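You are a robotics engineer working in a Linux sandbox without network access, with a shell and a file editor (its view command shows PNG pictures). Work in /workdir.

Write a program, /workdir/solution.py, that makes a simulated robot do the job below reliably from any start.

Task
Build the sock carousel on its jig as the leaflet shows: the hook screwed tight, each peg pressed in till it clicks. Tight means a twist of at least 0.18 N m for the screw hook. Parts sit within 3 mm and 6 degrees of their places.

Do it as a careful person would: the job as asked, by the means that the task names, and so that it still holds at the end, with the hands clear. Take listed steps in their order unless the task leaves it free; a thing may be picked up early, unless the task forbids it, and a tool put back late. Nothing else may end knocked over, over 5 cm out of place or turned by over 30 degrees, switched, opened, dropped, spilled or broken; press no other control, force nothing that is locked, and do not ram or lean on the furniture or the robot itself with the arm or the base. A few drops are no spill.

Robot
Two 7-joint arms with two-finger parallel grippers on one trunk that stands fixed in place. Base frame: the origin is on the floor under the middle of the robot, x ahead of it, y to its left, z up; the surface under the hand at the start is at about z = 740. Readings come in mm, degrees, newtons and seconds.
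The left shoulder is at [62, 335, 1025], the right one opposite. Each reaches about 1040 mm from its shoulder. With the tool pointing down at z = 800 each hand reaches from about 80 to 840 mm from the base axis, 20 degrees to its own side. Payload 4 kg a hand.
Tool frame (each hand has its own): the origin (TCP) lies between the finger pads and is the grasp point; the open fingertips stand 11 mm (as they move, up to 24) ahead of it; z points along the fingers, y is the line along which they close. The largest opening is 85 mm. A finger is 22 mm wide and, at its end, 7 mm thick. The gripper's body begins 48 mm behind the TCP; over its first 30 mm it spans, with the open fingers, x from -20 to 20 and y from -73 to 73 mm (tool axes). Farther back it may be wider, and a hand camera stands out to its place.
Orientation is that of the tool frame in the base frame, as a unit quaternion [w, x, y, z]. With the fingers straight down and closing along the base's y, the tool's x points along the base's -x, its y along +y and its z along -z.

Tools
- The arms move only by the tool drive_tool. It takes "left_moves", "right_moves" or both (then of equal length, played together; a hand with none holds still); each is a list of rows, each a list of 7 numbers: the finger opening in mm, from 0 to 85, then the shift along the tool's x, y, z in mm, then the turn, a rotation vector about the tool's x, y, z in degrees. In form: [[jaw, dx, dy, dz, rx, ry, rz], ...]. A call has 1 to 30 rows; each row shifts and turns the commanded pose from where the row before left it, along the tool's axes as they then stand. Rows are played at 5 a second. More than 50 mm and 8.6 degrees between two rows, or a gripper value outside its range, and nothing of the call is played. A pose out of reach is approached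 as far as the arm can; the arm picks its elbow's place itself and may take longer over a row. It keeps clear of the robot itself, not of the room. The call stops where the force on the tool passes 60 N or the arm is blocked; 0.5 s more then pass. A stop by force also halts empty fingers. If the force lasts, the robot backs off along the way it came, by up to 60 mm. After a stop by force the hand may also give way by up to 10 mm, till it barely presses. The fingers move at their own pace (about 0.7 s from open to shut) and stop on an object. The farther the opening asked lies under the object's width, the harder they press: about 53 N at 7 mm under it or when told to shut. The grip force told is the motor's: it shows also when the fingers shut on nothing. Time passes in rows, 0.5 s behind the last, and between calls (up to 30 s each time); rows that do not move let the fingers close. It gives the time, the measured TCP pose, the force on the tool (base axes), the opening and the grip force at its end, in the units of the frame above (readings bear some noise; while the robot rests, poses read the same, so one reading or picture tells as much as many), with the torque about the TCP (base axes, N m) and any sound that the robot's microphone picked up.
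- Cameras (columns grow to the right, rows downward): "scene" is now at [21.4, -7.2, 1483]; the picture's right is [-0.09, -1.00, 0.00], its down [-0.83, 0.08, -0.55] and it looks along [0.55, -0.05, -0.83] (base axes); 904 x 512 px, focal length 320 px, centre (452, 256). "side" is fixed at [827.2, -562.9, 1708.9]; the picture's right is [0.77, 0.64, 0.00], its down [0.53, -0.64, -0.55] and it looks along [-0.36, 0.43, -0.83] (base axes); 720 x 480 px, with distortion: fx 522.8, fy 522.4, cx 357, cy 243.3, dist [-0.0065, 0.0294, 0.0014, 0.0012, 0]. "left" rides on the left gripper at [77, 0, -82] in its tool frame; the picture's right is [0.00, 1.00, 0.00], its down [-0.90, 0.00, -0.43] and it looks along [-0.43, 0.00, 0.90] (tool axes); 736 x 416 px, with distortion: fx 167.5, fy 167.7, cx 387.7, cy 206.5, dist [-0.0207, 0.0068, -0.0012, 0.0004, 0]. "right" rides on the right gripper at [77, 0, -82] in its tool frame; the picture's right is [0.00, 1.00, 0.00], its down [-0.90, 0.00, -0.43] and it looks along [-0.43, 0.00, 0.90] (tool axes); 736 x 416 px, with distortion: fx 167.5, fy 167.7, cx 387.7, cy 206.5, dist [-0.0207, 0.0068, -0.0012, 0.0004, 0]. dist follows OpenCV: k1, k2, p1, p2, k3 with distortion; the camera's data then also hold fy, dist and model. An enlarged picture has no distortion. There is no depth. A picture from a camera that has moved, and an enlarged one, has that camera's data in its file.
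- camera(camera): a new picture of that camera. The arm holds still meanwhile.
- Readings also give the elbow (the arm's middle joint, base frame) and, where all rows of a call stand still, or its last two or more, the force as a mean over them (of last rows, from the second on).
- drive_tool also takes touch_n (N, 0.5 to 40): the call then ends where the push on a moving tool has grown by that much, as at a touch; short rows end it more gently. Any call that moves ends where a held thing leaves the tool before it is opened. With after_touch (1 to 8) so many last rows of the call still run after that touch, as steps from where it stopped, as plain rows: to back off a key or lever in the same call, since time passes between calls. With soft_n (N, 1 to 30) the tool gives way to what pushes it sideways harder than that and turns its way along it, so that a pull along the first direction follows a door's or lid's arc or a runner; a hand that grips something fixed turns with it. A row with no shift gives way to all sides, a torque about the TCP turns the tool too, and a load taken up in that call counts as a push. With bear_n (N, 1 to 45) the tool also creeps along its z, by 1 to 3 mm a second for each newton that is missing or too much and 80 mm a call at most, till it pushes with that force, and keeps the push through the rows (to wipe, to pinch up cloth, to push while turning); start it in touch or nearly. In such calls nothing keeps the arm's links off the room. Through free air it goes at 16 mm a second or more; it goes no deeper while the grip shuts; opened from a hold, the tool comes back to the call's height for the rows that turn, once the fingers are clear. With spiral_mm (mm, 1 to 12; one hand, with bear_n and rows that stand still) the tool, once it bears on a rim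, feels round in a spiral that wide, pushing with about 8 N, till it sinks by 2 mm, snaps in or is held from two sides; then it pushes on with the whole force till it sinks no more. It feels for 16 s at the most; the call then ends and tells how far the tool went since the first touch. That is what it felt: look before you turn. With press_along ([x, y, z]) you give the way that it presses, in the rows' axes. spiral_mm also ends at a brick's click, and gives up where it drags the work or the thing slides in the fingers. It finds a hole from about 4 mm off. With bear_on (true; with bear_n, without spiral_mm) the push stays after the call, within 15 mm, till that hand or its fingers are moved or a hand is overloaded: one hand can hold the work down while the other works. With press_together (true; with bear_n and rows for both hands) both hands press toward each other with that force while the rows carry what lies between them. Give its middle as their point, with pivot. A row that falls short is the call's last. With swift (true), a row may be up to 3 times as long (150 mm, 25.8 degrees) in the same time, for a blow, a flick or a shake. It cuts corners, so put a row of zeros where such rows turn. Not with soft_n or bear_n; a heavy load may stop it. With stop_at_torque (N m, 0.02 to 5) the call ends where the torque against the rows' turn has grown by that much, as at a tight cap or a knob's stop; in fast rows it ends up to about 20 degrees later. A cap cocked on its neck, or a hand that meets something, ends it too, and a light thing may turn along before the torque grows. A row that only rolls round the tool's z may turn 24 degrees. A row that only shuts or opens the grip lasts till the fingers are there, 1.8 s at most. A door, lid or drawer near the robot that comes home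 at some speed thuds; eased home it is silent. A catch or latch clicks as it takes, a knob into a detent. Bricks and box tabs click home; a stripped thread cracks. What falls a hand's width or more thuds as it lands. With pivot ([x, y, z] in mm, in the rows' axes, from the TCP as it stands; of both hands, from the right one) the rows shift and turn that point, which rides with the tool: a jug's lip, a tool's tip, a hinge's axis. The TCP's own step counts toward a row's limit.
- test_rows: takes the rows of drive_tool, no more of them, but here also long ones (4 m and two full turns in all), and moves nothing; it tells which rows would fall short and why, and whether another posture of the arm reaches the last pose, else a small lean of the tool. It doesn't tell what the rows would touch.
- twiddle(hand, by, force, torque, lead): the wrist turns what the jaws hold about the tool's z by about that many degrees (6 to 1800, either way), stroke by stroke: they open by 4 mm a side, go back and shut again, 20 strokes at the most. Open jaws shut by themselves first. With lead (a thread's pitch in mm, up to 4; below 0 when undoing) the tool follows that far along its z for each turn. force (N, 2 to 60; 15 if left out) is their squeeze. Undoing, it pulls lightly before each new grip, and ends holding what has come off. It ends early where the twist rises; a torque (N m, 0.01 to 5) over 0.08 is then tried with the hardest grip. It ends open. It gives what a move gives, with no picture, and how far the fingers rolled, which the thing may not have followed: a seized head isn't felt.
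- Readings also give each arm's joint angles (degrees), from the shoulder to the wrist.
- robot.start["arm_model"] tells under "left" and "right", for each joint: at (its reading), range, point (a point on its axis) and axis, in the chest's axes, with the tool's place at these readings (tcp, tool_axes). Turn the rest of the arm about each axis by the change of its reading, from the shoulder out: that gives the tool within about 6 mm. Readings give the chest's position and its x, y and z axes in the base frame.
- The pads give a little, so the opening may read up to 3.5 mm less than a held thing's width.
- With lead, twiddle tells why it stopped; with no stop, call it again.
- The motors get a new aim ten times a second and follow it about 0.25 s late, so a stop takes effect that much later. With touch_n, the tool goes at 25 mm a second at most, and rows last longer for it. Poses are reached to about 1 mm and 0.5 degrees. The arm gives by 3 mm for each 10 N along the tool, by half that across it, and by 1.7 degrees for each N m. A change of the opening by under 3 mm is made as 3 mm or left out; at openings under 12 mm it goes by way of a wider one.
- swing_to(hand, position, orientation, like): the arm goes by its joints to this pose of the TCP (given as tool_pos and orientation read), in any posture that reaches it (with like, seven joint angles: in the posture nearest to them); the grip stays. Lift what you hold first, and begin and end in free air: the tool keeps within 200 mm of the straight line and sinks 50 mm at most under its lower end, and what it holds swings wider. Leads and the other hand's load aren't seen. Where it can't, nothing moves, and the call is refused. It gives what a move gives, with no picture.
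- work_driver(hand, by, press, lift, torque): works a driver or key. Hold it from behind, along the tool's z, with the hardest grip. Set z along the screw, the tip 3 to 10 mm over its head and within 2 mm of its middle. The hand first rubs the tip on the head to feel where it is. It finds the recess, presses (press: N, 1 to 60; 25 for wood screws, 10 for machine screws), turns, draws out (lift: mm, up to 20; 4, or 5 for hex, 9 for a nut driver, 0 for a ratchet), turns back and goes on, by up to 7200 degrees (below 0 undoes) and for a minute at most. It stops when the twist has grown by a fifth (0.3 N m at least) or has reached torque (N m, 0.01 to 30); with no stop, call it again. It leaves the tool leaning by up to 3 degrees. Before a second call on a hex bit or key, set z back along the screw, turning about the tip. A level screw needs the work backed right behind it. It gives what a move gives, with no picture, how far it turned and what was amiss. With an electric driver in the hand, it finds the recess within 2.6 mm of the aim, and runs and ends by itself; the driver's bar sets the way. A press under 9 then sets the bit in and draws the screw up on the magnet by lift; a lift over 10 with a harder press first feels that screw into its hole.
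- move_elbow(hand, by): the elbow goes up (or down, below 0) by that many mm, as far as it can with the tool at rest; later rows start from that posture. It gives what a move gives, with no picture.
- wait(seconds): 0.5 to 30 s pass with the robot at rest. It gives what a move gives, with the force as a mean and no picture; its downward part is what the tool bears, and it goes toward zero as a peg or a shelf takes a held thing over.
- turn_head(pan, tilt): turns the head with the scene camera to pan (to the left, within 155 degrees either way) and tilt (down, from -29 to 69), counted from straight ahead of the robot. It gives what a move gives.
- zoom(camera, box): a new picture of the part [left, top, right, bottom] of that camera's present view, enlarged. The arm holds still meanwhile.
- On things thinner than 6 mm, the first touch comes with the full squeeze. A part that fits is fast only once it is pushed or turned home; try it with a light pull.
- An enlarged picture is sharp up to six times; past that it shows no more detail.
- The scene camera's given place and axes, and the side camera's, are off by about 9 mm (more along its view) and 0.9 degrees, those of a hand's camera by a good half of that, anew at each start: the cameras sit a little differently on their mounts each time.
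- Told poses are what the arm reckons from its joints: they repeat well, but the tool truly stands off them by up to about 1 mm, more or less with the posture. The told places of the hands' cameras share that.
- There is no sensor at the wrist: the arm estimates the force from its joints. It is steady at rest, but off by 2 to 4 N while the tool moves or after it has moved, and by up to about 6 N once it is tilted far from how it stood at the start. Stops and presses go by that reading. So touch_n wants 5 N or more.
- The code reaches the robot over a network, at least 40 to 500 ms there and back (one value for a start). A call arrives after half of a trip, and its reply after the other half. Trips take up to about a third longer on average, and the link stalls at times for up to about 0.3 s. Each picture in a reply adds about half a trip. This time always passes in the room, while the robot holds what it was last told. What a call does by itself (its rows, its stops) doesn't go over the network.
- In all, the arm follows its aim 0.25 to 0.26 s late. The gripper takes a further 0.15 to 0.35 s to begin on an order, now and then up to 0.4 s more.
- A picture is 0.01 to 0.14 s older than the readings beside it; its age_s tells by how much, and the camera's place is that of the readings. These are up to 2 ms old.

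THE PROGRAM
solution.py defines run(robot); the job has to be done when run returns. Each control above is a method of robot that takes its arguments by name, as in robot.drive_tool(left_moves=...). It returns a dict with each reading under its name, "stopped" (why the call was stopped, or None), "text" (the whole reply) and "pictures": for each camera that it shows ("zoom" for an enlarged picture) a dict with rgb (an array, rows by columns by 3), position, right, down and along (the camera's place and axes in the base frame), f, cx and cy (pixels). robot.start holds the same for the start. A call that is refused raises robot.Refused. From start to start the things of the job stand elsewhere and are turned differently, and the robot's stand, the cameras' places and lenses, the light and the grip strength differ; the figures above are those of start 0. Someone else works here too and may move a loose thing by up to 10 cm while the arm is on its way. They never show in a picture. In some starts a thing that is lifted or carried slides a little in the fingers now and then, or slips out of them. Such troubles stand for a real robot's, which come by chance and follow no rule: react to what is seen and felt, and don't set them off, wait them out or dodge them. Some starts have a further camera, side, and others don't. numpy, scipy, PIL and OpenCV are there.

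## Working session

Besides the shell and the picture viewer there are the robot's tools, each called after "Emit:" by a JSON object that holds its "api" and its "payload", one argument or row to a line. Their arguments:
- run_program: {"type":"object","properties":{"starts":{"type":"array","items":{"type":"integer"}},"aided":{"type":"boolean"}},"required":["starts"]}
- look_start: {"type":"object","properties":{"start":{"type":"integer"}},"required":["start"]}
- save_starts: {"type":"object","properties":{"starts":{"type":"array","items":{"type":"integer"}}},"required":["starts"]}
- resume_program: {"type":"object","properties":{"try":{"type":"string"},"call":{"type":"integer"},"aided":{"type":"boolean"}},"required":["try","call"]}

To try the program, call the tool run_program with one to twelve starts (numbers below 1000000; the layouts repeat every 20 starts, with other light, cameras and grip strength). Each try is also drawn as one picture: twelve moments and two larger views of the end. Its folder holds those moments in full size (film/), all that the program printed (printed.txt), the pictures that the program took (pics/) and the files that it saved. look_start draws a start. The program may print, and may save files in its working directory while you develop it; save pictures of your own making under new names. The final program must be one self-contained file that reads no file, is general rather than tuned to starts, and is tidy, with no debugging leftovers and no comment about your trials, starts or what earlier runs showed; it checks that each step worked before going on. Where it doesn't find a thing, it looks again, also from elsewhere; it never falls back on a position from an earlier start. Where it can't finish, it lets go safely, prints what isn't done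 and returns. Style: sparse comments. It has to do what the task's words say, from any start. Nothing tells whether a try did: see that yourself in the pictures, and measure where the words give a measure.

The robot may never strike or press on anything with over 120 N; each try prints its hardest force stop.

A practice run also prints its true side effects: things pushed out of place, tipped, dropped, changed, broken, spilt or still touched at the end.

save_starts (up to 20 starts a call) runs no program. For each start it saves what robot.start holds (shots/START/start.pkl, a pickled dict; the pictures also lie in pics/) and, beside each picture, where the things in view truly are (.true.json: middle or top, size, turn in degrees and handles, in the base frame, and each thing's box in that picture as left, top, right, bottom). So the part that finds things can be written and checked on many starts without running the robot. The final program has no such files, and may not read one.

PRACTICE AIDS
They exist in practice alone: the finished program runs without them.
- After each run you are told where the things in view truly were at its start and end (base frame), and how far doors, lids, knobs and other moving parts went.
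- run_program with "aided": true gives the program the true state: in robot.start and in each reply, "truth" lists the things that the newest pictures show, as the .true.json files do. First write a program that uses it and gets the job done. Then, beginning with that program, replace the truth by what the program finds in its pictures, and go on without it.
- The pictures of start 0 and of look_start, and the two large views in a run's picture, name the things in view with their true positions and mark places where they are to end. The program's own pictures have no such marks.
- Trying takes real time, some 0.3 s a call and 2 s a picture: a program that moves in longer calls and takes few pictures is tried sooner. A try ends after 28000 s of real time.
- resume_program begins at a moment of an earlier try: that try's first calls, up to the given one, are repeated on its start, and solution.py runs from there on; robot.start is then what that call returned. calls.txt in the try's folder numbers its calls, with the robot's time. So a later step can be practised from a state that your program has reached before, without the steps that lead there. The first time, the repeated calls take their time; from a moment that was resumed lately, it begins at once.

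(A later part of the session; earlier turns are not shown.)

```bash
cd /workdir; cat src/h_job.py | sed -n 1,420p
```

```text
# ---------------------------------------------------------------- the job

TIGHT = 0.55    # N m as read, which leaves room for the reading's error
PATIENCE = 14   # attempts at one step


class GiveUp(Exception):
    """The job can't be finished."""


def sits(views, kind, goal, expected=False):
    """Whether the pictures show a part in its seat. One that is expected may be partly hidden."""
    score, T = match([view.keyed(kind.colour) for view in views], kind.shape, goal, (2, 2, 3, 2, 2, 4), (6, *FINE))
    return within(kind, T, goal) and (score > 0.3 if expected else score > SURE and coloured(views, kind, T))


def within(kind, T, goal):
    heights = (apply(T, kind.shape.cloud) - apply(goal, kind.shape.cloud))[:, 2]
    return np.abs(heights).max() < kind.slack and np.linalg.norm((T - goal)[:2, 3]) < 5


class Bench:
    """What stands on the table, and moves among it."""

    def __init__(self, robot):
        self.robot = robot
        self.hands = [Hand(robot, "left"), Hand(robot, "right")]
        self.jig = self.rest = self.leaflet = None
        self.seats = carousel()
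        self.loose = []
        self.doubted = []       # spots where a part wasn't what it had seemed from above

    def other(self, hand):
        return self.hands[hand is self.hands[0]]

    def holder(self):
        return next((hand for hand in self.hands if hand.part), None)

    def room(self, hand, without=None, colour=None):
        """All that stands on the table but one part or seat, or only what has the colour."""
        jig = self.jig if hand.jig is None else hand.jig
        things = [(JIG, jig, "wood"), (REST, self.rest, "wood"), (LEAFLET, self.leaflet, "white")]
        things += [(part.kind.shape, part.pose, part.kind.colour) for part in self.loose if part is not without]
        things += [(seat.kind.shape, jig @ seat.place, seat.kind.colour)
                   for seat in self.seats if seat.filled and seat is not without]
        s = Shape()
        for shape, T, own in things:
            if T is not None and colour in (None, own):
                s.add(shape, T, False)
        return s

    def masked(self, views, without=None):
        return [view.behind(self.room(view.hand, without)) for view in views]

    def travel(self, hand, goal, *onward, alone=True):
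        """Goes to the goal; False, with no move, where that or the poses after it can't be reached."""
        other = self.other(hand)
        if alone:
            self.park(other)
        poses = route(hand, goal, self.room(hand).add(gripper_shape(other.gap), other.pose).add(other.load, other.pose))
        if poses is None or not hand.can([*poses, *onward]):
            return False
        if not hand.go(*poses):
            raise Mishap(f"the {hand.side} hand was stopped on its way")
        hand.aim = hand.pose
        return True

    def approach(self, stance, alone=True):
        if not self.travel(stance.hand, stance.above, stance.tool, alone=alone):
            stance.hand.failed.append(stance.tool)
            raise Blocked(f"the {stance.hand.side} hand can't get there that way")

    def park(self, hand):
        """Takes the hand out of the way, and its arm back into the usual posture."""
        goal = downward(430, 480 * hand.sign, 1020, 180 + 30 * hand.sign)
        if apart(hand.pose, goal)[0] > 30 and not self.travel(hand, goal, alone=False):
            hand.go(hand.within_reach(shift(z=max(1060 - hand.aim[2, 3], 0)) @ hand.aim), step=20)
        elif np.abs(np.subtract(hand.read("joint angles"), PARKED))[:6].max() < 100:
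            return
        hand.swing(goal, PARKED)

    def overhead(self, stations):
        """Pictures straight down from high over the table."""
        views = []
        for hand in self.hands:
            for x, y in stations:
                poses = [downward(x, y * hand.sign, 1080, yaw) for yaw in (90, -90)]
                if self.travel(hand, min(poses, key=lambda T: apart(T, hand.pose)[1] + 20 * hand.strain(T))):
                    views.append(hand.zoom((hand.lens["cx"], 0), 0.6))
        return views

    def circle(self, hand, middle, points):
        """Pictures of the points from all round."""
        room, views = self.room(hand), []
        outward = np.degrees(np.arctan2(*(middle - hand.shoulder)[1::-1]))
        sense = np.sign(hand.posture(hand.pose)[2]) or 1
        for roll, lean in zip(np.linspace(140, -140, 7) * sense, (18, -15, 15, -20, 0, 20, -15)):
            for distance, share in product((250, 320), (1, 0.5, 0, -0.5)):
                T = turn(z=outward + 180 + roll) @ turn(y=lean * share) @ FLIP @ CAMERA
                T = hand.within_reach(shift(*middle - T[:3, 3]) @ T @ shift(z=-distance) @ inv(CAMERA))
                if spare(room, [T], 85, hand.load.cloud) > 20 and hand.posture(T)[1] < 112 and self.travel(hand, T):
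                    views.append(hand.look(points, 15))
                    break
        if len(views) < 3:
            raise Mishap(f"the {hand.side} hand finds too few places to look from")
        return views

    def viewer(self, spot):
        return min(self.hands, key=lambda hand: np.linalg.norm(spot - hand.shoulder) + 250 * bool(hand.part))

    def calibrate(self, hand):
        """Finds how the hand's camera truly sits, from pictures of the jig."""
        views = self.circle(hand, apply(self.jig, (0, 0, 50)), apply(self.jig, JIG.cloud))
        views = [view.behind(REST.moved(self.rest)) for view in views]

        def stage(v):
            hand.mount, hand.jig = nudge(v[:6]), self.jig @ nudge(v[6:])
            return [(view, JIG, hand.jig) for view in views]

        spread = (5, 5, 7, 0.6, 0.6, 0.6, 12, 12, 3, 0.2, 0.2, 3)
        if solve(stage, spread, (12, 10, 8, 6, 4, 3, 2, 1.5, 1, 0.7, 0.7))[1] < 0.35:
            hand.mount, hand.jig = np.eye(4), None
            raise Mishap(f"the {hand.side} camera doesn't show the jig clearly")

    def survey(self):
        """Finds all that is on the table, looking from more places while something is missing."""
        views, reviewed, self.loose = [], False, []
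        for stations in (((480, 80), (480, 380)), ((620, 250), (420, 210)), ((640, 430), (420, 470))):
            views += self.overhead(stations)
            if self.find_stands(views):
                if any(hand.jig is None for hand in self.hands):
                    for hand in self.hands[::-1]:
                        self.calibrate(hand)
                    self.find_stands(views)
                elif not reviewed:
                    views += self.review()
                reviewed = True
                self.find_parts(views)
                self.hunt(views)
                if not self.missing():
                    return
        if not reviewed:
            raise Mishap("the jig, the peg rest or the leaflet isn't seen")

    def find_stands(self, views):
        survey, seen = Survey(views), self.hands[0].jig
        jig = survey.jig() if seen is None else seen
        if jig is None:
            return False
        self.jig = shift(*jig[:2, 3], TABLE) @ turn(z=45 + wrap(heading(jig) - 45, 90))
        survey.known = self.built()
        rest, leaflet = survey.rest(), survey.leaflet()
        self.rest = self.rest if rest is None else rest
        self.leaflet = self.leaflet if leaflet is None else leaflet
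        return self.rest is not None and self.leaflet is not None

    def built(self):
        s = JIG.moved(self.jig)
        for seat in self.seats:
            if seat.filled:
                s.add(seat.kind.shape, self.jig @ seat.place, False)
        return s

    def missing(self):
        """The kinds of the parts that are still needed and haven't been found."""
        wanted = [seat.kind for seat in self.seats if not seat.filled]
        for part in self.loose + [hand.part for hand in self.hands if hand.part]:
            if part.kind in wanted:
                wanted.remove(part.kind)
        return wanted

    def find_parts(self, views):
        """Finds the parts that stand in the rest or lie on the table in a usual way."""
        def trusted(parts):
            return [part for part in parts if all(np.linalg.norm(part.middle - spot) > 25 for spot in self.doubted)]

        survey = Survey(views)
        survey.known = self.built()
        self.loose = trusted(survey.pegs(self.rest))
        survey.known.add(REST, self.rest).add(LEAFLET, self.leaflet)
        self.loose += trusted(survey.lying(self.missing()))

    def hunt(self, views):
        """Looks from all round at whatever has the colour of a missing part."""
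        for kind in dict.fromkeys(self.missing()):
            spots = traces(self.masked(views), kind.colour, self.room(self.hands[0], colour=kind.colour))
            for spot in spots[:self.missing().count(kind) + 2]:
                if kind in self.missing():
                    self.study(kind, spot)

    def study(self, kind, spot):
        hand = self.viewer(spot)
        reach = np.ptp(kind.shape.cloud, axis=0).max() / 2 + 10
        views = self.masked(self.circle(hand, spot, spot + reach * np.vstack([np.eye(3), -np.eye(3)])))
        score, T = stray_pose(views, kind, spot, self.room(hand, colour=kind.colour))
        if score > SURE and coloured(views, kind, T):
            if kind.shape is COVER and tilt(T) > 90:
                T = T @ shift(z=10) @ turn(x=180)
            seat = next((seat for seat in self.open_seats()
                         if seat.kind is kind and within(kind, T, hand.jig @ seat.place)), None)
            if seat:
                seat.fill(True)
            else:
                self.loose.append(Part(kind, T, stray=True))

    def open_seats(self):
        """The seats that the present step may have filled, and those whose parts nothing holds down yet."""
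        now = next(seat.kind for seat in self.seats if not seat.done)
        last = next((seat.kind for seat in self.seats[::-1] if seat.filled), None)
        return [seat for seat in self.seats if (seat.kind is now and not seat.done and now.shape is not HOOK)
                or (seat.kind is last and last.shape in (HUB, ARM))]

    def review(self):
        """Sees which of the open seats hold their parts, and returns the pictures."""
        middle = apply(self.jig, (0, 0, 95))
        hand = self.viewer(middle)
        views = self.circle(hand, middle, [apply(self.jig @ turn(z=a), (150, 0, 95)) for a in range(0, 360, 90)])
        for seat in self.open_seats():
            seat.fill(sits(self.masked(views, seat), seat.kind, hand.jig @ seat.place, seat.filled))
        return views


class Carrier(Bench):
    """Picks parts up, passes them from hand to hand and sets them down."""

    def seat_stances(self, hand, seat, grips):
        goals = [hand.jig @ seat.place @ turn(z=a) for a in seat.kind.turns]
        return stances(hand, goals, grips, self.room(hand), seat.kind.entry + 14)

    def takes(self, part, more=Shape()):
        grips = part.grips()
        return [take for hand in self.hands
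                for take in stances(hand, [part.pose], grips, self.room(hand, part).add(more))]

    def gives(self, seat):
        return [give for hand in self.hands for give in self.seat_stances(hand, seat, seat.kind.grips)]

    def best_pass(self, kind, giver, hold, gives):
        """The other hand's grip, the openings and the part's pose for passing it on, and the cost."""
        taker, room = self.other(giver), self.room(giver)
        by_grip = {}
        for give in sorted(gives, key=lambda give: give.strain):
            if give.hand is taker:
                by_grip.setdefault(give.grip, []).append(give)
        usable = ((grip, jaws) for grip, options in by_grip.items()
                  if (jaws := passing_jaws(hold, grip)) and easiest(options))
        best, least = None, np.inf
        for grip, jaws in islice(usable, 8):
            pose, cost = meeting(kind.shape, giver, hold, taker, grip, room, max(self.jig[0, 3] - 60, 400))
            if cost + grip.cost < least:
                best, least = (grip, jaws, pose), cost + grip.cost
        return best, least

    def plan_pick(self, seat, parts):
        """The part to pick up for the seat and the stance for it, leaving suitable parts for its like."""
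        parts = parts or [part for part in self.loose if part.kind is seat.kind]
        seats = [seat] + [s for s in self.seats if s.kind is seat.kind and not s.filled and s is not seat]
        takes, gives = [self.takes(part) for part in parts], [self.gives(s) for s in seats[:len(parts)]]
        costs = [[min(direct(mine, ends)[1], 12) for mine in takes] for ends in gives]
        first = linear_sum_assignment(costs)[1][0] if parts else None
        for k in sorted(range(len(parts)), key=lambda k: (not parts[k].stray, k != first)):
            take = direct(takes[k], gives[0])[0] or self.indirect(seat.kind, takes[k], gives[0])
            if take:
                return parts[k], take
        raise Mishap(f"no {seat.kind.name} is seen where a hand can get at it")

    def indirect(self, kind, takes, gives):
        """The best pick for passing the part to the other hand, or else for setting it down elsewhere."""
        free = (take for take in sorted(takes, key=lambda take: take.strain) if take.squeeze < np.inf)
        return cheapest((take.strain + take.squeeze + 0.25,
                         lambda t=take: min(self.best_pass(kind, t.hand, t.grip, gives)[1] / 4, 5), take)
                        for take in islice(free, 20))[0]

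    def sight(self, hand, part, lies):
        """Looks closely at a loose part and corrects its pose; returns by how much."""
        kind, before = part.kind, part.pose
        views = self.masked([hand.look(apply(part.pose, kind.shape.cloud), 14).keyed(kind.colour)], part)
        if part.lie:
            ground = part.pose @ inv(part.lie.pose)
            ground[2, 3] = hand.jig[2, 3]
            score, lie, ground = best_lie(views, lies, ground, (8, 6, *FINE))
            pose = ground @ lie.pose
        else:
            lie, spot = None, shift(*part.middle)
            shape = kind.shape.moved(inv(spot) @ before)
            score, T = max((match(views, shape, spot @ shift(x, y), (10, 10, 1.5, 0, 0, 10), (8, 6, *FINE))
                            for x, y in ((0, 0), *product((4, -4), (4, -4)))), key=lambda entry: entry[0])
            pose = T @ inv(spot) @ before
        if score < SURE or not coloured(views, kind, pose):
            raise Mishap(f"the {kind.name} isn't where it was", part.middle)
        part.pose, part.lie = pose, lie
        return max(apart(before, pose))

    def grasp(self, plan):
        """Grips the part that plan() names, planning anew if it lies otherwise than thought."""
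        for _ in range(4):
            part, take = plan()
            if take is None:
                break
            hand, grip = take.hand, take.grip
            hand.jaw = take.jaw
            self.approach(take)
            if self.sight(hand, part, part.kind.lies) > 8:
                continue
            tool = part.pose @ grip.pose @ hand.bias
            hand.go(shift(z=HOVER - 8) @ tool)
            hand.go(tool, step=8, touch_n=8)
            if (hand.pose - tool)[2, 3] > 3:
                hand.failed.append(tool)
                raise Mishap(f"the fingers met something on the way to the {part.kind.name}", part.middle)
            if self.sight(hand, part, [part.lie]) > 6:
                raise Mishap(f"the {part.kind.name} has moved")
            hand.grip(0)
            if abs(hand.gap - grip.width) > 4:
                hand.release(take.jaw)
                hand.failed.append(tool)
                raise Mishap(f"the fingers didn't shut squarely on the {part.kind.name}", part.middle)
            self.loose.remove(part)
            hand.part, hand.hold, hand.misses = part, Grip(grip.pose, grip.width), 0
            return hand
        raise Mishap(f"the {part.kind.name} can't be gripped", part.middle)

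    def fetch(self, plan):
        hand = self.grasp(plan)
        kind = hand.part.kind
        if not hand.rise(max(HOVER, kind.entry + 25)):
            hand.release(min(hand.gap + 14, 85))
            raise Mishap(f"the {kind.name} didn't come up")
        self.check_held(hand)
        return hand

    def check_held(self, hand):
        """Measures how the part sits in the fingers."""
        held, spread = hand.load, (1.5, 0.7, 4, 1, 4, 2)
        view = hand.look(apply(hand.pose, held.cloud), 14).keyed(hand.part.kind.colour)
        view.mask = gripper_shape(hand.gap, False).moved(view.tool)
        T, share = fit([view], held, view.tool, spread)
        if share < 0.68:
            slides = product((0, -5, 5), (0,), (0, 5, -5), (0,), (0, -10, 10), (0,))
            slid = max((fit([view], held, view.tool @ nudge(v), spread) for v in slides), key=lambda entry: entry[1])
            if slid[1] > max(share + 0.08, 0.6):
                T, share = slid
        if share > SURE:
            hand.hold.pose = hand.hold.pose @ inv(T) @ view.tool

    def set_down(self, hand):
        """Lays the held part on a free spot of the table, within reach of both hands if there is one."""
        part, room = hand.part, self.room(hand)
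        spots = np.array([(self.jig[0, 3] + x, self.jig[1, 3] + y, TABLE + 8)
                          for x in range(-40, 160, 45) for y in range(-450, 451, 45)])
        needed = np.ptp(part.kind.shape.cloud, axis=0).max() / 2 + 35
        free = room.clearance(spots, needed + 40) - needed
        lowest = max(hand.load.cloud[:, 2].max(), finger_reach(hand.gap) + 2)
        ways = [(lie.pose, lie, 0) for lie in part.kind.lies if lie.yaws]
        ways.append((downward(0, 0, lowest) @ inv(hand.hold.pose), None, 5))
        if part.stray:
            under = apply(part.pose, part.kind.shape.cloud)[:, 2].min()
            ways.append((shift(*-part.middle[:2], 1 - under) @ part.pose, None, 2))
        options = []
        for (x, y, _), width in zip(spots[free > 0], free[free > 0]):
            far = max(np.hypot(*(h.shoulder[:2] - (x, y))) for h in self.hands)
            for (pose, lie, more), yaw in product(ways, range(0, 360, 30)):
                for stance in stances(hand, [shift(x, y, hand.jig[2, 3]) @ turn(z=yaw) @ pose], [hand.hold], room):
                    cost = stance.strain + more + 4 * ramp(far, 600, 850) - width / 40
                    options.append((cost, lambda s=stance: s.squeeze, (stance, lie)))
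        found, _ = cheapest(options)
        if found is None:
            raise GiveUp(f"there is no room to set the {part.kind.name} down")
        stance, part.lie = found
        self.approach(stance)
        hand.go(shift(z=-3) @ stance.tool @ hand.bias, step=4, touch_n=6)
        hand.release(stance.jaw)
        part.pose, part.stray = stance.pose, not part.lie
        self.loose.append(part)
        hand.rise(HOVER)
        if not part.lie:
            raise Mishap(f"the {part.kind.name} may have tipped over")

    def extract(self, part, hand, grip):
        """Takes a part that is hemmed in out into the open."""
        tool, jaw = part.pose @ grip.pose, round(grip.width + 9)
        outside = tool @ shift(z=-SLANT)
        hand.failed.append(tool)
        hand.jaw = jaw
        if not self.travel(hand, outside, tool):
            raise Mishap(f"the {hand.side} hand can't get at the {part.kind.name} that way")
        hand.go(tool, step=5, touch_n=8)
        if apart(hand.pose, tool)[0] < 5:
            hand.grip(0)
        if not hand.go(outside, step=5, touch_n=12):
            hand.grip(jaw)
            hand.go(outside, step=5, touch_n=12)
        if hand.jaw or hand.gap < 4:
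            raise Mishap(f"the {part.kind.name} didn't come out")
        self.loose.remove(part)
        hand.part, hand.hold, hand.misses = part, Grip(grip.pose, hand.gap), MISSES
        self.set_down(hand)

    def make_way(self):
        """Moves parts that are hemmed in, and those that the carousel's arms would hem in."""
        for part in self.loose:
            if (part.stray or part.lie) and not easiest(self.takes(part)):
                if found := way_in(self.hands, part, self.room(self.hands[0], part)):
                    self.extract(part, *found)
                    raise Mishap(f"the {part.kind.name} may have shifted in the fingers")
        arms = Shape()
        for seat in self.seats:
            if seat.kind.shape is ARM and not seat.filled:
                arms.add(ARM, self.jig @ seat.place, False)
        for part in [part for part in self.loose if part.lie and arms.solids]:
            if not easiest(self.takes(part, arms)) and easiest(self.takes(part)):
                self.set_down(self.fetch(lambda: (part, easiest(self.takes(part)))))

    def pass_on(self, giver, seat):
        """Gives the part to the other hand, in a grip that suits the seat. False where there is none."""
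        taker, part = self.other(giver), giver.part
        plan, _ = self.best_pass(part.kind, giver, giver.hold, self.seat_stances(taker, seat, seat.kind.grips))
        if plan is None:
            return False
        grip, (opening, jaw), pose = plan
```

```bash
cd /workdir; cat src/h_job.py | sed -n 420,740p; cat src/y_run.py
```

```text
        grip, (opening, jaw), pose = plan
        for hand, tool, back in ((giver, pose @ giver.hold.pose, 0), (taker, pose @ grip.pose, BACK)):
            if not self.travel(hand, tool @ shift(z=-back), tool @ shift(z=back - BACK), alone=hand is giver):
                hand.failed.append(tool)
                raise Blocked(f"the hands can't meet to pass the {part.kind.name}")
            taker.jaw = jaw
        self.check_held(giver)
        pose = giver.pose @ inv(giver.bias) @ inv(giver.hold.pose)
        view = taker.look(apply(pose, part.kind.shape.cloud)).behind(gripper_shape(giver.gap).moved(giver.pose))
        pose, share = fit([view.keyed(part.kind.colour)], part.kind.shape, pose, (3, 3, 3, 2, 2, 2), (8, 6, *FINE))
        tool = pose @ grip.pose @ taker.bias
        if share < 0.35:
            taker.failed.append(tool)
            raise Blocked(f"the {taker.side} camera doesn't show the {part.kind.name} clearly")
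        near = taker.go(tool @ shift(z=10 - BACK)) and taker.go(tool, step=6, touch_n=8)
        if near:
            taker.grip(0)
        if not near or abs(taker.gap - grip.width) > 4:
            taker.release(jaw)
            taker.failed.append(tool)
            raise Mishap(f"the {taker.side} hand can't take the {part.kind.name}")
        taker.part, taker.hold, taker.misses = part, Grip(grip.pose, grip.width), 0
        giver.release(opening)
        giver.go(giver.aim @ shift(z=-BACK), step=12)
        self.park(giver)
        self.check_held(taker)
        return True


class Builder(Carrier):
    """Builds the parts in."""

    def locate(self, seat, stance):
        """The part's pose in the seat, corrected by a look at what carries it."""
        hand, goal, base = stance.hand, stance.pose, seat.base
        shape, T = (base.kind.shape, hand.jig @ base.place) if base else (JIG, hand.jig)
        views = [hand.look(apply(T, shape.cloud))]
        if base:
            views = self.masked(views, base)
        if len(views[0].visible(shape, T)[0]) < 40:
            return goal
        found, share = fit(views, shape, T, (2, 2, 0, 0, 0, 0 if shape is COVER else 3))
        if share < 0.4:
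            hand.failed.append(stance.tool)
            raise Mishap(f"the place for the {seat.kind.name} doesn't look as it should")
        if seat.kind.shape is ARM:
            pin = apply(goal, (-66, 0, 0))
            return shift(*apply(found @ inv(T), pin) - pin) @ goal
        return found @ inv(T) @ goal

    def insert(self, hand, seat, stance):
        """Lowers the held part into the seat, trying a little to each side where it catches."""
        kind = seat.kind
        self.approach(stance)
        for dx, dy in ((0, 0), (0, 0), (0, 0.8), (0, -0.8), (0.8, 0), (-0.8, 0)):
            self.check_held(hand)
            goal = self.locate(seat, stance)
            tool = goal @ shift(dx, dy) @ hand.hold.pose @ hand.bias
            hand.go(shift(z=stance.hover) @ tool @ inv(hand.pose) @ hand.aim, step=10)
            hand.settle(shift(z=kind.entry + 2) @ tool)
            hand.go(shift(z=-kind.entry - (3 if kind.shape is PEG else 5)) @ hand.aim,
                    step=max(1.5, kind.entry / 27), touch_n=7)
            height = (hand.pose - tool)[2, 3]
            if height < (kind.entry if kind.shape is HOOK else kind.slack):
                return goal
            hand.rise(stance.hover - height, 6)
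            hand.aim = hand.pose
        hand.misses += 1
        hand.failed.append(stance.tool)
        raise Mishap(f"the {kind.name} doesn't go in")

    def inspect(self, hand, seat, goal):
        if not sits(self.masked([hand.look(apply(goal, seat.kind.shape.cloud))], seat), seat.kind, goal):
            raise Mishap(f"the {seat.kind.name} doesn't seem to sit in its place")

    def fill(self, seat, parts=None):
        hand = self.holder() or self.fetch(partial(self.plan_pick, seat, parts))
        options = self.seat_stances(hand, seat, [hand.hold])
        if seat.kind.shape is HOOK:     # the first stroke needs the wrist's whole range
            options = [stance for stance in options if 115 < hand.posture(stance.tool)[2] < 150]
        stance = easiest(options)
        if hand.misses >= MISSES or (stance is None and not self.pass_on(hand, seat)):
            self.set_down(hand)
        elif stance:
            clicks = hand.clicks
            goal = self.insert(hand, seat, stance)
            if seat.kind.shape is HOOK:
                return self.screw(hand, seat, True)
            hand.release(stance.jaw)
            hand.rise(45)
            self.inspect(hand, seat, goal)
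            seat.fill(True)
            seat.done |= hand.clicks > clicks

    def fit_hook(self, seat):
        """Puts the hook on the stud and screws it down, or goes on where it already stands there."""
        for part in self.loose:
            T = inv(self.jig @ seat.place) @ part.pose
            if part.kind is seat.kind and np.hypot(*T[:2, 3]) < 5 and tilt(T) < 8 and abs(T[2, 3]) < 12:
                part.pose = self.jig @ seat.place @ shift(*T[:3, 3]) @ turn(z=heading(T))
                hand = self.grasp(lambda: (part, easiest(t for t in self.takes(part) if t.grip in RING_GRIPS)))
                return self.screw(hand, seat, T[2, 3] > 6)
        self.fill(seat)

    def twist(self, hand, angle, drop=0.0, **options):
        """Rolls the tool about its axis; clockwise from above is positive."""
        start, n = hand.aim, int(np.ceil(abs(angle) / (12 if options else 22.5)))
        return hand.go(*[start @ shift(z=drop * k / n) @ turn(z=angle * k / n) for k in range(1, n + 1)],
                       spin=24, **options)

    def regrip(self, hand, low):
        """Takes the hook's ring anew, by half turns, with the wrist's roll just above `low`."""
        part, back = hand.part, (hand.posture(hand.aim)[2] - low) // 180 * 180
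        if back:
            hand.release(62)
            self.twist(hand, back)
            hand.grip(0)
            hand.part, hand.hold.pose = part, hand.hold.pose @ turn(z=back)
            hand.check_hold()

    def tighten(self, hand):
        """Tightens the snug hook with the hub in the middle of its play on the key.

        Turning back drags the hub to one end of the play; a push keeps it in the middle afterward.
        """
        def must(moved):
            if not moved:
                raise Mishap("the hand was stopped while it turned the hook")

        self.regrip(hand, -115)
        must(self.twist(hand, -78) and self.twist(hand, 3.8))
        hand.pause()
        slack = hand.read("torque")[2]
        must(hand.go(hand.aim @ shift(z=9), step=3) and self.twist(hand, 40))
        for _ in range(18):
            must(self.twist(hand, 4))
            hand.pause()
            if hand.read("torque")[2] - slack > TIGHT:
                return True
        hand.rise(9)
        return False

    def screw(self, hand, seat, fresh):
        """Screws the hook, which the hand holds on the stud, down till it is tight."""
        try:
            if fresh:
                hand.go(hand.aim @ shift(z=4.5), step=1.5)
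                self.twist(hand, hand.posture(hand.aim)[2] + 95, 3)
            for _ in range(18):
                self.regrip(hand, -20)
                free = self.twist(hand, hand.posture(hand.aim)[2] + 95, 0.7, stop_at_torque=0.3)
                if not free and self.tighten(hand):
                    break
            else:
                raise Mishap("the hook doesn't get tight")
            yaw = heading(inv(hand.jig) @ hand.pose @ inv(hand.hold.pose))
        finally:
            hand.release(40)
            hand.rise(70)
        seat.place = shift(z=seat.place[2, 3]) @ turn(z=yaw)
        self.inspect(hand, seat, hand.jig @ seat.place)
        seat.fill(True)

    def press(self, seats):
        """Presses pegs home with shut fingertips. Of two, each hand holds the carousel down for the other."""
        options = [[stance for hand in self.hands
                    for stance in stances(hand, [hand.jig @ seat.place], THUMBS, self.room(hand, seat), 25)]
                   for seat in seats]
        chosen, _ = cheapest((sum(s.strain for s in group), partial(crowding, group), group)
                             for group in product(*options) if len({s.hand for s in group}) == len(group))
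        if chosen is None:
            raise Mishap(f"a {seats[0].kind.name} can't be reached to press it")
        hands, tops = [stance.hand for stance in chosen], {}
        for seat, stance, hand in zip(seats, chosen, hands):
            hand.jaw = 0.0
            self.approach(stance, alone=not tops)
            tops[hand] = self.locate(seat, stance) @ stance.grip.pose @ hand.bias
        for hand in hands:
            hand.go(shift(z=5) @ tops[hand] @ inv(hand.pose) @ hand.aim, step=6)
            hand.pause()
        unloaded = {hand: hand.force for hand in hands}
        pressing = [hand for hand, seat in zip(hands, seats) if not seat.done]
        due, full = self.clicks + len(pressing), set()
        self.together(hands, -10)
        for hand in pressing * 2:       # a click may come from the other hand's peg
            if self.clicks < due and hand not in full and self.push(hand, unloaded[hand], tops[hand]):
                full.add(hand)
        for seat in seats:
            seat.done |= self.clicks >= due or (seat.forced and len(full) == len(pressing))
            seat.forced |= len(full) == len(pressing)
        self.together(hands, 40)
        if not all(seat.done for seat in seats):
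            for stance in chosen:
                stance.hand.failed.append(stance.tool)
            raise Mishap(f"a {seats[0].kind.name} didn't click")

    @property
    def clicks(self):
        return sum(hand.clicks for hand in self.hands)

    def push(self, hand, unloaded, top):
        """Pushes a peg till a click. True where, with none, it bore more than any catch needs."""
        start, clicks, force = hand.aim, hand.clicks, np.zeros(3)
        while hand.clicks == clicks and force[2] < 49 and (start - hand.aim)[2, 3] < 45:
            if not hand.go(shift(*np.clip(force[:2] / 5, -1, 1), -3 if force[2] < 40 else -1.5) @ hand.aim):
                break
            hand.pause()
            force = hand.force - unloaded
        on_top = abs((hand.pose - top)[2, 3]) < 7
        hand.go(start, step=5)
        return on_top and force[2] > 45 and hand.clicks == clicks

    def together(self, hands, height):
        """Moves the hands up or down at once."""
        moves = {}
        for hand in hands:
            moves[f"{hand.side}_moves"], aims = hand.rows([shift(z=height * k / 6) @ hand.aim for k in range(1, 7)])
            hand.aim = aims[-1]
        reply = self.robot.drive_tool(**moves)
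        hands[0].clicks += clicks_in(reply)
        for hand in hands:
            hand.reply = reply
        if reply["stopped"]:
            raise Mishap("the hands were stopped at the pegs")

    def advance(self):
        """Takes the next step of the leaflet, the seats farthest from the pegs' hand first."""
        kind = next(seat.kind for seat in self.seats if not seat.done)
        shoulder = self.hands[int(self.rest[1, 3] < self.jig[1, 3])].shoulder
        todo = sorted((seat for seat in self.seats if seat.kind is kind and not seat.done),
                      key=lambda seat: -np.linalg.norm((self.jig @ seat.place)[:3, 3] - shoulder))
        empty, holder = [seat for seat in todo if not seat.filled], self.holder()
        if holder and (holder.part.kind is not kind or not empty):
            self.set_down(holder)
        elif kind.shape is HOOK:
            self.fit_hook(todo[0])
        elif kind.shape is not PEG:
            self.fill(todo[0])
        elif holder or not todo[0].filled:
            self.fill_slot(todo, empty)
        elif kind is KINDS["red"]:
            self.press(todo[:1])
        else:
            pegs = [seat for seat in self.seats if seat.kind.shape is PEG and seat.done]
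            self.press([todo[0], min(pegs, key=lambda seat: seat.place[:2, 3] @ todo[0].place[:2, 3])])

    def fill_slot(self, todo, empty):
        """A peg for a slot that is hard to serve goes by way of a near one, where the other hand takes it."""
        def cost(parts, seat):
            return direct([take for part in parts for take in self.takes(part)], self.gives(seat))[1]

        holder = self.holder()
        if holder:
            served = (seat for seat in empty if easiest(self.seat_stances(holder, seat, [holder.hold])))
            return self.fill(next(served, empty[0]))
        far, pegs = empty[0], [part for part in self.loose if part.kind is empty[0].kind]
        straight = cost(pegs, far)
        for near in todo[:todo.index(far):-1] if straight > 3 else ():
            part = Part(near.kind, self.jig @ near.place)
            was, near.filled = near.filled, False
            if cost([part], far) < straight - 1:
                if was:
                    self.loose.append(part)
                    return self.fill(far, [part])
                if cost(pegs, near) < 3:
                    return self.fill(near)
            near.filled = was
        return self.fill(far)

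    def withdraw(self):
        """Takes both hands out of the way, wherever they were stopped."""
        for hand in sorted(self.hands, key=lambda hand: bool(hand.part)):
            hand.pause()
            hand.aim = hand.pose
            hand.check_hold()
            if hand.pose[2, 3] < 1000:
                away = shift(z=40) @ hand.aim if hand.part else hand.aim @ shift(z=-BACK)
                hand.go(hand.within_reach(away), step=5, touch_n=12)
        for hand in sorted(self.hands, key=lambda hand: bool(hand.part)):
            self.park(hand)
            if not hand.part and hand.gap < 80:
                hand.grip(85)

    def build(self):
        astray, lost, best, attempts = True, True, 0, 0
        while not all(seat.done for seat in self.seats):
            progress = sum(seat.filled + seat.done for seat in self.seats)
            if progress > best:
                best, attempts, self.doubted = progress, 0, []
                for hand in self.hands:
                    hand.failed = []
            attempts += 1
            if attempts > PATIENCE:
                raise GiveUp("one step failed again and again")
            try:
                if astray:
                    self.withdraw()
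                if lost:
                    self.survey()
                    if not self.holder():
                        self.make_way()
                astray = lost = False
                self.advance()
            except (Mishap, self.robot.Refused) as mishap:
                print(f"Trying again: {mishap}.")
                astray, lost = True, lost or not isinstance(mishap, Blocked)
                if getattr(mishap, "spot", None) is not None:
                    self.doubted.append(mishap.spot)

    def finish(self):
        """Sets down what is still held and takes the hands away."""
        for _ in range(4):
            try:
                self.withdraw()
                if not self.holder():
                    return
                self.set_down(self.holder())
            except (Mishap, GiveUp, self.robot.Refused) as mishap:
                print(f"Clearing up: {mishap}.")


def run(robot):
    job = Builder(robot)
    try:
        job.build()
        print("The carousel is built.")
    except GiveUp as reason:
        print(f"Stopped: {reason}. Not done:", ", ".join(seat.kind.name for seat in job.seats if not seat.done))
    job.finish()
```

```bash
cd /workdir; cat src/d_view.py src/e_hand.py
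```

```text
# ---------------------------------------------------------------- pictures

class View:
    """An enlarged picture from a hand's camera; `mask` holds what stands in the way."""

    def __init__(self, picture, hand):
        self.rgb, self.f, self.hand = picture["rgb"], picture["f"], hand
        self.centre = np.array([picture["cx"], picture["cy"]]) - 0.5
        self.size = np.array(self.rgb.shape[1::-1])
        self.tone = cv2.GaussianBlur(self.rgb.astype(np.float32), (0, 0), 0.9)
        self.told = shift(*picture["position"])
        axes = np.c_[picture["right"], picture["down"], picture["along"]]
        self.told[:3, :3] = Rotation.from_matrix(axes).as_matrix()
        self.tool = self.told @ inv(CAMERA)
        self.mask = Shape()

    @property
    def pose(self):
        return self.told @ self.hand.mount

    @property
    def eye(self):
        return self.pose[:3, 3]

    def behind(self, shape):
        """The same picture, with the shape in the way as well."""
        view = copy(self)
        view.mask = Shape().add(self.mask).add(shape, edges=False)
        return view

    def keyed(self, colour):
        """The same picture; for a peg's colour, with all else blacked out."""
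        view = copy(self)
        if colour in SLOTS:
            view.tone = self.tone * np.maximum(ramp(view.tints[colour], 0.1, 0.5), view.glare)[..., None]
            vars(view).pop("contrast", None)
        return view

    def project(self, points):
        q = (points - self.eye) @ self.pose[:3, :3]
        return self.centre + self.f * q[..., :2] / np.maximum(q[..., 2:], 1.0)

    def inside(self, pixels, border=3):
        return ((pixels > border) & (pixels < self.size - 1 - border)).all(-1)

    def sample(self, image, pixels):
        flat = pixels.reshape(len(pixels), -1, 2).astype(np.float32)
        parts = [cv2.remap(image, flat[k:k + 20000], None, cv2.INTER_LINEAR, borderMode=cv2.BORDER_REPLICATE)
                 for k in range(0, len(flat), 20000)]
        return np.concatenate(parts).reshape(pixels.shape[:-1] + image.shape[2:])

    def shows(self, shape, T, points):
        world = apply(T, points)
        hidden = shape.hides(apply(inv(T), self.eye), points) | self.mask.hides(self.eye, world, 0.3)
        return self.inside(self.project(world)) & ~hidden

    def visible(self, shape, T):
        """Edge points of the shape at T that can be seen, in the shape's own frame."""
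        eye = apply(inv(T), self.eye)
        points, tangents = shape.edges(eye)
        keep = self.shows(shape, T, points) & (np.abs((unit(points - eye) * tangents).sum(1)) < 0.97)
        return points[keep], tangents[keep]

    def mismarks(self, shape, T):
        """How far each mark that can be seen has the wrong colour."""
        marks = shape.marks[self.shows(shape, T, shape.marks[:, :3])]
        u, v = np.round(self.project(apply(T, marks[:, :3]))).astype(int).T
        return np.abs(self.tints["teal"][v, u] - marks[:, 3])

    def normals(self, points, tangents):
        pixels = self.project(points)
        t = unit(self.project(points + 0.2 * tangents) - pixels)
        return pixels, np.stack([-t[..., 1], t[..., 0]], -1)

    def find_edges(self, points, tangents, reach):
        """Looks across each edge, `reach` mm either way, for the picture's nearest strong edge."""
        pixels, normals = self.normals(points, tangents)
        scale = self.f / ((points - self.eye) @ self.pose[:3, 2])
        span = np.maximum(reach * scale, 2.0)[:, None]
        n = int(min(span.max(), 70)) + 2
        steps = np.arange(-n, n + 1.0)
        across = pixels[:, None] + steps[:, None] * normals[:, None]
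        along = np.stack([normals[:, 1], -normals[:, 0]], -1)[:, None]
        tone = sum(self.sample(self.tone, across + k * along) for k in (-1.5, 0, 1.5)) / 3
        slope = np.linalg.norm(tone[:, 2:] - tone[:, :-2], axis=2) / 2 / (tone.mean((1, 2))[:, None] + 25)
        mid, steps = slope[:, 1:-1], steps[2:-2]
        peak = (mid >= slope[:, :-2]) & (mid > slope[:, 2:]) & (np.abs(steps) <= span)
        worth = peak * np.minimum(mid, 0.12) * np.exp(-(steps / span) ** 2)
        best, row = worth.argmax(1), np.arange(len(points))
        a, b, c = slope[row, best], slope[row, best + 1], slope[row, best + 2]
        offset = steps[best] + np.clip((a - c) / np.minimum(2 * (a - 2 * b + c), -1e-9), -1, 1)
        weight = np.clip((b - 0.012) / 0.04, 0, 1) * (worth[row, best] > 0)
        return pixels + offset[:, None] * normals, normals / scale[:, None], weight

    def region(self, shape, T):
        """Rows and columns of pixels that show the shape at T."""
        rows, columns = np.nonzero(shape.outline(lambda points: self.project(apply(T, points)), self.size))
        some = np.linspace(0, len(rows) - 1, min(len(rows), 4999)).astype(int)
        rows, columns = rows[some], columns[some]
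        rays = unit(np.c_[np.c_[columns, rows] - self.centre, np.full(len(some), self.f)]) @ self.pose[:3, :3].T
        own = shape.depth(apply(inv(T), self.eye), rays @ T[:3, :3], 0.2)
        seen = own < self.mask.depth(self.eye, rays)
        return rows[seen], columns[seen]

    def explained(self, shape, T):
        """How much of the picture's edges within its outline the shape accounts for, and of how much."""
        own = self.region(shape, T)
        points, tangents = self.visible(shape, T)
        drawn = np.ones(self.size[::-1], np.uint8)
        for along in np.linspace(-0.8, 0.8, 7):
            u, v = np.round(self.project(apply(T, points + along * tangents))).astype(int).T
            drawn[np.clip(v, 0, self.size[1] - 1), np.clip(u, 0, self.size[0] - 1)] = 0
        scale = self.f / np.linalg.norm(T[:3, 3] - self.eye)
        near = cv2.distanceTransform(drawn, cv2.DIST_L2, 3) < 1.6 + 0.7 * scale
        strength = self.contrast[own]
        return np.array([(strength * near[own]).sum(), strength.sum()])

    @cached_property
    def contrast(self):
        slope = np.linalg.norm(np.dstack(np.gradient(self.tone, axis=(0, 1))), axis=2)
        slope /= cv2.blur(self.tone.mean(2), (9, 9)) + 25
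        return ramp(slope - cv2.GaussianBlur(slope, (0, 0), 3), 0.015, 0.06)

    @cached_property
    def glare(self):
        """How far each pixel is overexposed, so that its colour tells nothing."""
        return ramp(self.tone.max(2), 235, 250) * ramp(self.tone.min(2), 130, 180)

    @cached_property
    def tints(self):
        """How much each pixel is of each of the kit's colours, from 0 to 1."""
        tone = self.tone + 2
        light = tone.mean(2)
        dull = (np.ptp(tone, axis=2) < 0.22 * light) & (light > 30) & (light < 150)
        dark = 80.0
        if dull.mean() > 0.15:
            tone = tone / np.median(tone[dull] / light[dull, None], axis=0)
            dark = np.median(light[dull])
        r, g, b = np.moveaxis(tone / (light[..., None] + 8), 2, 0)
        grey = 1 - ramp(np.abs(r - b), 0.14, 0.26)
        return {"teal": ramp(np.minimum(g, b) - r, 0.05, 0.13),
                "white": grey * ramp(np.log(light / dark), 0.1, 0.75),
                "wood": ramp(r - b, 0.05, 0.2) * ramp(light / dark, 1.0, 1.4),
                "red": ramp((r - g) - 1.3 * (g - b), 0.08, 0.2) * ramp(r - g, 0.15, 0.3),
                "yellow": ramp((g - b) - 1.3 * (r - g), 0.1, 0.22) * ramp(g - b, 0.25, 0.4)}


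def colour_share(views, shape, T, colour):
    pixels = [(view, view.region(shape, T)) for view in views]
    tints = np.concatenate([view.tints[colour][own] for view, own in pixels])
    weights = np.maximum(tints, np.concatenate([1 - 0.8 * view.glare[own] for view, own in pixels]))
    return tints.sum() / weights.sum() if len(tints) > 20 else 0.0


def coloured(views, kind, T):
    if kind.colour == "white":      # in shadow it looks like the table
        return colour_share(views, kind.shape, T, "teal") < 0.25
    return colour_share(views, kind.shape, T, kind.colour) > 0.35


def solve(stage, spread, reaches):
    """Fits parameters so that model edges meet picture edges.

    stage(v) sets the cameras and returns (view, shape, pose) triples; `spread` is how far each
    parameter may be expected to be from zero. Returns v and the share of edges that were met.
    """
    spread = np.asarray(spread, float)
    v = np.zeros(len(spread))
    share = 0.0
    for reach in reaches:
        pairs = []
        for view, shape, T in stage(v):
            points, tangents = view.visible(shape, T)
            if len(points):
                pairs.append((points, *view.find_edges(apply(T, points), tangents @ T[:3, :3].T, reach)))
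            else:
                pairs.append((points, np.zeros((0, 2)), np.zeros((0, 2)), np.zeros(0)))
        weight = np.concatenate([pair[3] for pair in pairs])
        if len(weight) < 12:
            return v, 0.0

        def misses(u):
            return np.concatenate([((view.project(apply(T, points)) - pixels) * normals).sum(1)
                                   for (view, _, T), (points, pixels, normals, _) in zip(stage(u), pairs)])

        miss = misses(v)
        slopes = np.stack([(misses(v + 0.01 * e) - miss) / 0.01 for e in np.eye(len(v))], 1)
        step, left = np.zeros(len(v)), miss
        for soft in (reach, reach / 2, reach / 4, reach / 4):
            w = weight / (1 + (left / soft) ** 2) ** 2 / max(reach / 2, 0.5) ** 2
            step = -np.linalg.solve(slopes.T @ (slopes * w[:, None]) + np.diag(spread ** -2),
                                    slopes.T @ (w * miss) + v / spread ** 2)
            left = miss + slopes @ step
        v = v + step
        share = np.mean((weight > 0.15) & (np.abs(left) < max(reach / 2, 0.4)))
    stage(v)
    return v, share


SURE = 0.45     # the score from which a match is believed
FLAT = (20, 20, 0, 0, 0, 20)
COARSE = (8, 6, 4, 3, 2, 2)
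FINE = (4, 3, 2, 1.5, 1, 0.7, 0.5)


def fit(views, shape, T, spread=FLAT, reaches=FINE):
    """Refines the pose T; `spread` is the freedom along and about the shape's own axes."""
    spread = np.asarray(spread, float)
    free = np.eye(6)[spread > 0]
    v, share = solve(lambda u: [(view, shape, T @ nudge(u @ free)) for view in views], spread[spread > 0], reaches)
    return T @ nudge(v @ free), share


def match(views, shape, T, spread=FLAT, reaches=FINE):
    """A fit with a score, up to 1, that also counts wrong marks and edges which the shape leaves unexplained."""
    T, share = fit(views, shape, T, spread, reaches)
    explained, of = sum(view.explained(shape, T) for view in views)
    if len(shape.marks):
        wrong = np.concatenate([view.mismarks(shape, T) for view in views])
        share *= 1 - 0.6 * wrong.sum() / max(len(wrong), 6)
    return share * np.sqrt(min(explained / (of * shape.detail + 1e-6), 1)), T


def best_lie(views, lies, ground, reaches):
    """The score, the lie and the ground pose that suit the pictures best near `ground`."""
    tried = [(*match(views, lie.shape, ground @ turn(z=twin), FLAT, reaches), lie)
             for lie in lies for twin in lie.twins]
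    score, ground, lie = max(tried, key=lambda entry: entry[0])
    return score, lie, ground


# ---------------------------------------------------------------- the hands

WRIST, UPPER_ARM, FOREARM = 310.0, 421.0, 314.0
NEAR, FAR = 275.0, 722.0
PARKED = [-30, 15, -10, 95, 2, 71, -10]
MISSES = 2      # after so many failures to put a part in, it is set down and taken anew


class Mishap(Exception):
    """A step went wrong, perhaps at a spot; a new look and another attempt may mend it."""

    def __init__(self, text, spot=None):
        super().__init__(text)
        self.spot = spot


class Blocked(Mishap):
    """A hand can't get somewhere, but nothing has changed."""


def clicks_in(reply):
    return str(reply.get("heard")).count("snap")


class Hand:
    def __init__(self, robot, side):
        self.robot, self.side = robot, side
        self.sign = 1 if side == "left" else -1
        self.shoulder = np.array([62.0, 335.0 * self.sign, 1025.0])
        self.lens = robot.start["pictures"][side]
        self.reply = robot.start
        self.aim = self.pose
        self.jaw = 85.0
        self.mount = np.eye(4)      # how the camera truly sits
        self.bias = np.eye(4)       # from the pose that the camera gives to the one that is read
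        self.jig = None             # the jig as this hand sees it
        self.part = self.hold = None
        self.clicks = 0
        self.misses = 0             # how often the held part failed to go in
        self.failed = []            # tool poses at which something went wrong

    def read(self, name):
        return self.reply[f"{self.side}_{name}"]

    @property
    def pose(self):
        w, x, y, z = self.read("orientation")
        T = shift(*self.read("tool_pos"))
        T[:3, :3] = Rotation.from_quat([x, y, z, w]).as_matrix()
        return T

    @property
    def gap(self):
        return round(self.read("finger_gap"))

    @property
    def force(self):
        return np.array(self.read("force"))

    def posture(self, T):
        """The wrist's distance from the shoulder, its bend and its roll, with the elbow up."""
        x, y, z = T[:3, :3].T
        way = T[:3, 3] - WRIST * z - self.shoulder
        reach, (c, s) = np.linalg.norm(way), way[:2] / np.hypot(*way[:2])
        pitch = np.arcsin(way[2] / reach) - np.arccos(np.clip(
            (reach ** 2 + FOREARM ** 2 - UPPER_ARM ** 2) / (2 * reach * FOREARM), -1, 1))
        bend = np.arccos(np.clip(z @ [c * np.cos(pitch), s * np.cos(pitch), np.sin(pitch)], -1, 1))
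        ahead = np.array([c, s, -0.6])
        return reach, np.degrees(bend), np.degrees(np.arctan2(ahead @ y, ahead @ x))

    def strain(self, T):
        reach, bend, roll = self.posture(T)
        if not (NEAR < reach < FAR and bend < 112 and abs(roll) < 168):
            return np.inf
        return (2 * ramp(reach, 670, FAR) ** 2 + 2 * ramp(-reach, -350, -NEAR) + ramp(bend, 95, 112)
                + ramp(abs(roll), 110, 168))

    def doubt(self, T):
        return 2.5 * sum(distance < 25 and angle < 12 for distance, angle in (apart(T, U) for U in self.failed))

    def within_reach(self, T):
        way = T[:3, 3] - WRIST * T[:3, 2] - self.shoulder
        reach = np.linalg.norm(way)
        if reach > FAR:
            return shift(*way[:2] * (np.sqrt(FAR ** 2 - way[2] ** 2) / np.hypot(*way[:2]) - 1)) @ T
        return shift(*way * max(NEAR / reach - 1, 0)) @ T

    def rows(self, poses, step=48.0, spin=8.4):
        """Rows through the poses and the aim after each; rounding is carried into the next row."""
        rows, aims, last = [], [self.aim], self.aim
        for goal in poses:
            way, swing = goal[:3, 3] - last[:3, 3], rotvec(inv(last) @ goal)
            n = int(max(1, np.ceil(np.linalg.norm(way) / step), np.ceil(np.linalg.norm(swing) / spin)))
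            for part in np.arange(1, n + 1) / n:
                move = inv(aims[-1]) @ shift(*way * part) @ last @ turn(*swing * part)
                row = np.r_[move[:3, 3].round(1), rotvec(move).round(2)]
                rows.append([self.jaw, *row.tolist()])
                aims.append(aims[-1] @ nudge(row))
            last = goal
        return rows, aims

    def can(self, poses):
        rows, _ = self.rows(poses[::-(len(poses) // 28 + 1)][::-1], 1000, 170)
        return "would fall short" not in self.robot.test_rows(**{f"{self.side}_moves": rows})["text"]

    def drive(self, rows, **options):
        self.reply = self.robot.drive_tool(**{f"{self.side}_moves": rows}, **options)
        self.clicks += clicks_in(self.reply)
        return self.reply

    def swing(self, T, joints):
        x, y, z, w = Rotation.from_matrix(T[:3, :3]).as_quat().tolist()
        self.reply = self.robot.swing_to(hand=self.side, position=T[:3, 3].tolist(), orientation=[w, x, y, z],
                                         like=joints)
        self.aim = self.pose

    def go(self, *poses, step=48.0, spin=8.4, **options):
        """Moves through the poses; False where it was stopped or fell short."""
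        rows, aims = self.rows(poses, step, spin)
        for part in np.array_split(np.arange(len(rows)), -(-len(rows) // 30)):
            reply = self.drive([rows[k] for k in part], **options)
            first, self.aim = aims[part[0]], aims[part[-1] + 1]
            if reply["stopped"] or "out of reach" in reply["text"]:
                if "row's line" in str(reply["stopped"]) and len(poses) == 1:
                    way = unit(self.aim[:3, 3] - first[:3, 3])
                    self.aim = shift(*way * (way @ (self.pose - self.aim)[:3, 3])) @ self.aim
                else:
                    self.aim = self.pose
                self.check_hold()
                return False
        self.check_hold()
        return True

    def rise(self, height, step=15.0):
        return self.go(shift(z=height) @ self.aim, step=step)

    def settle(self, T):
        """Comes to the pose more closely than a single move does."""
        self.go(T @ inv(self.pose) @ self.aim, step=4)
        for gain in (0.5, 1, 1, 1):
            miss = (T - self.pose)[:2, 3]
            if np.hypot(*miss) < 0.35:
                break
            aim = shift(*gain * miss) @ self.aim
            self.go(shift(0, 3, 4) @ aim, shift(z=2) @ aim, aim, step=1.7)

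    def pause(self):
        self.drive([[self.jaw, 0, 0, 0, 0, 0, 0]] * 2)

    def grip(self, jaw):
        self.jaw = float(jaw)
        self.drive([[self.jaw, 0, 0, 0, 0, 0, 0]])

    def check_hold(self):
        if self.part and (self.gap < self.hold.width - 4 or "left the tool" in str(self.reply["stopped"])):
            name = self.part.kind.name
            self.grip(0)
            self.hold.width, self.misses = self.gap, MISSES
            if self.gap < 3:
                self.part = None
            raise Mishap(f"the {name} has slipped in or out of the {self.side} hand")

    def release(self, jaw):
        self.part = None
        self.grip(jaw)

    @property
    def load(self):
        """The held part in the tool's frame."""
        return self.part.kind.shape.moved(inv(self.hold.pose)) if self.part else Shape()

    def look(self, points, border=8.0):
        """An enlarged picture that takes in the points, with a border in mm."""
        size = np.array(self.lens["rgb"].shape[1::-1])
        q = apply(inv(self.pose @ CAMERA @ self.mount), points)
        scale = self.lens["f"] / np.maximum(q[:, 2:], 20)
        pixels = scale * q[:, :2] + [self.lens["cx"], self.lens["cy"]]
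        low, high = (pixels - scale * border).min(0), (pixels + scale * border).max(0)
        return self.zoom((low + high) / 2, ((high - low) / size).max())

    def zoom(self, middle, share):
        size = np.array(self.lens["rgb"].shape[1::-1])
        half = size / 2 * np.clip(share, 1 / 6, 0.9)
        middle = np.clip(middle, half, size - half)
        box = np.round(np.r_[middle - half, middle + half]).astype(int).tolist()
        view = View(self.robot.zoom(camera=self.side, box=box)["pictures"]["zoom"], self)
        view.mask.add(gripper_shape(self.gap, False), view.tool).add(self.load, view.tool, False)
        self.bias = inv(view.tool) @ self.pose
        return view
```

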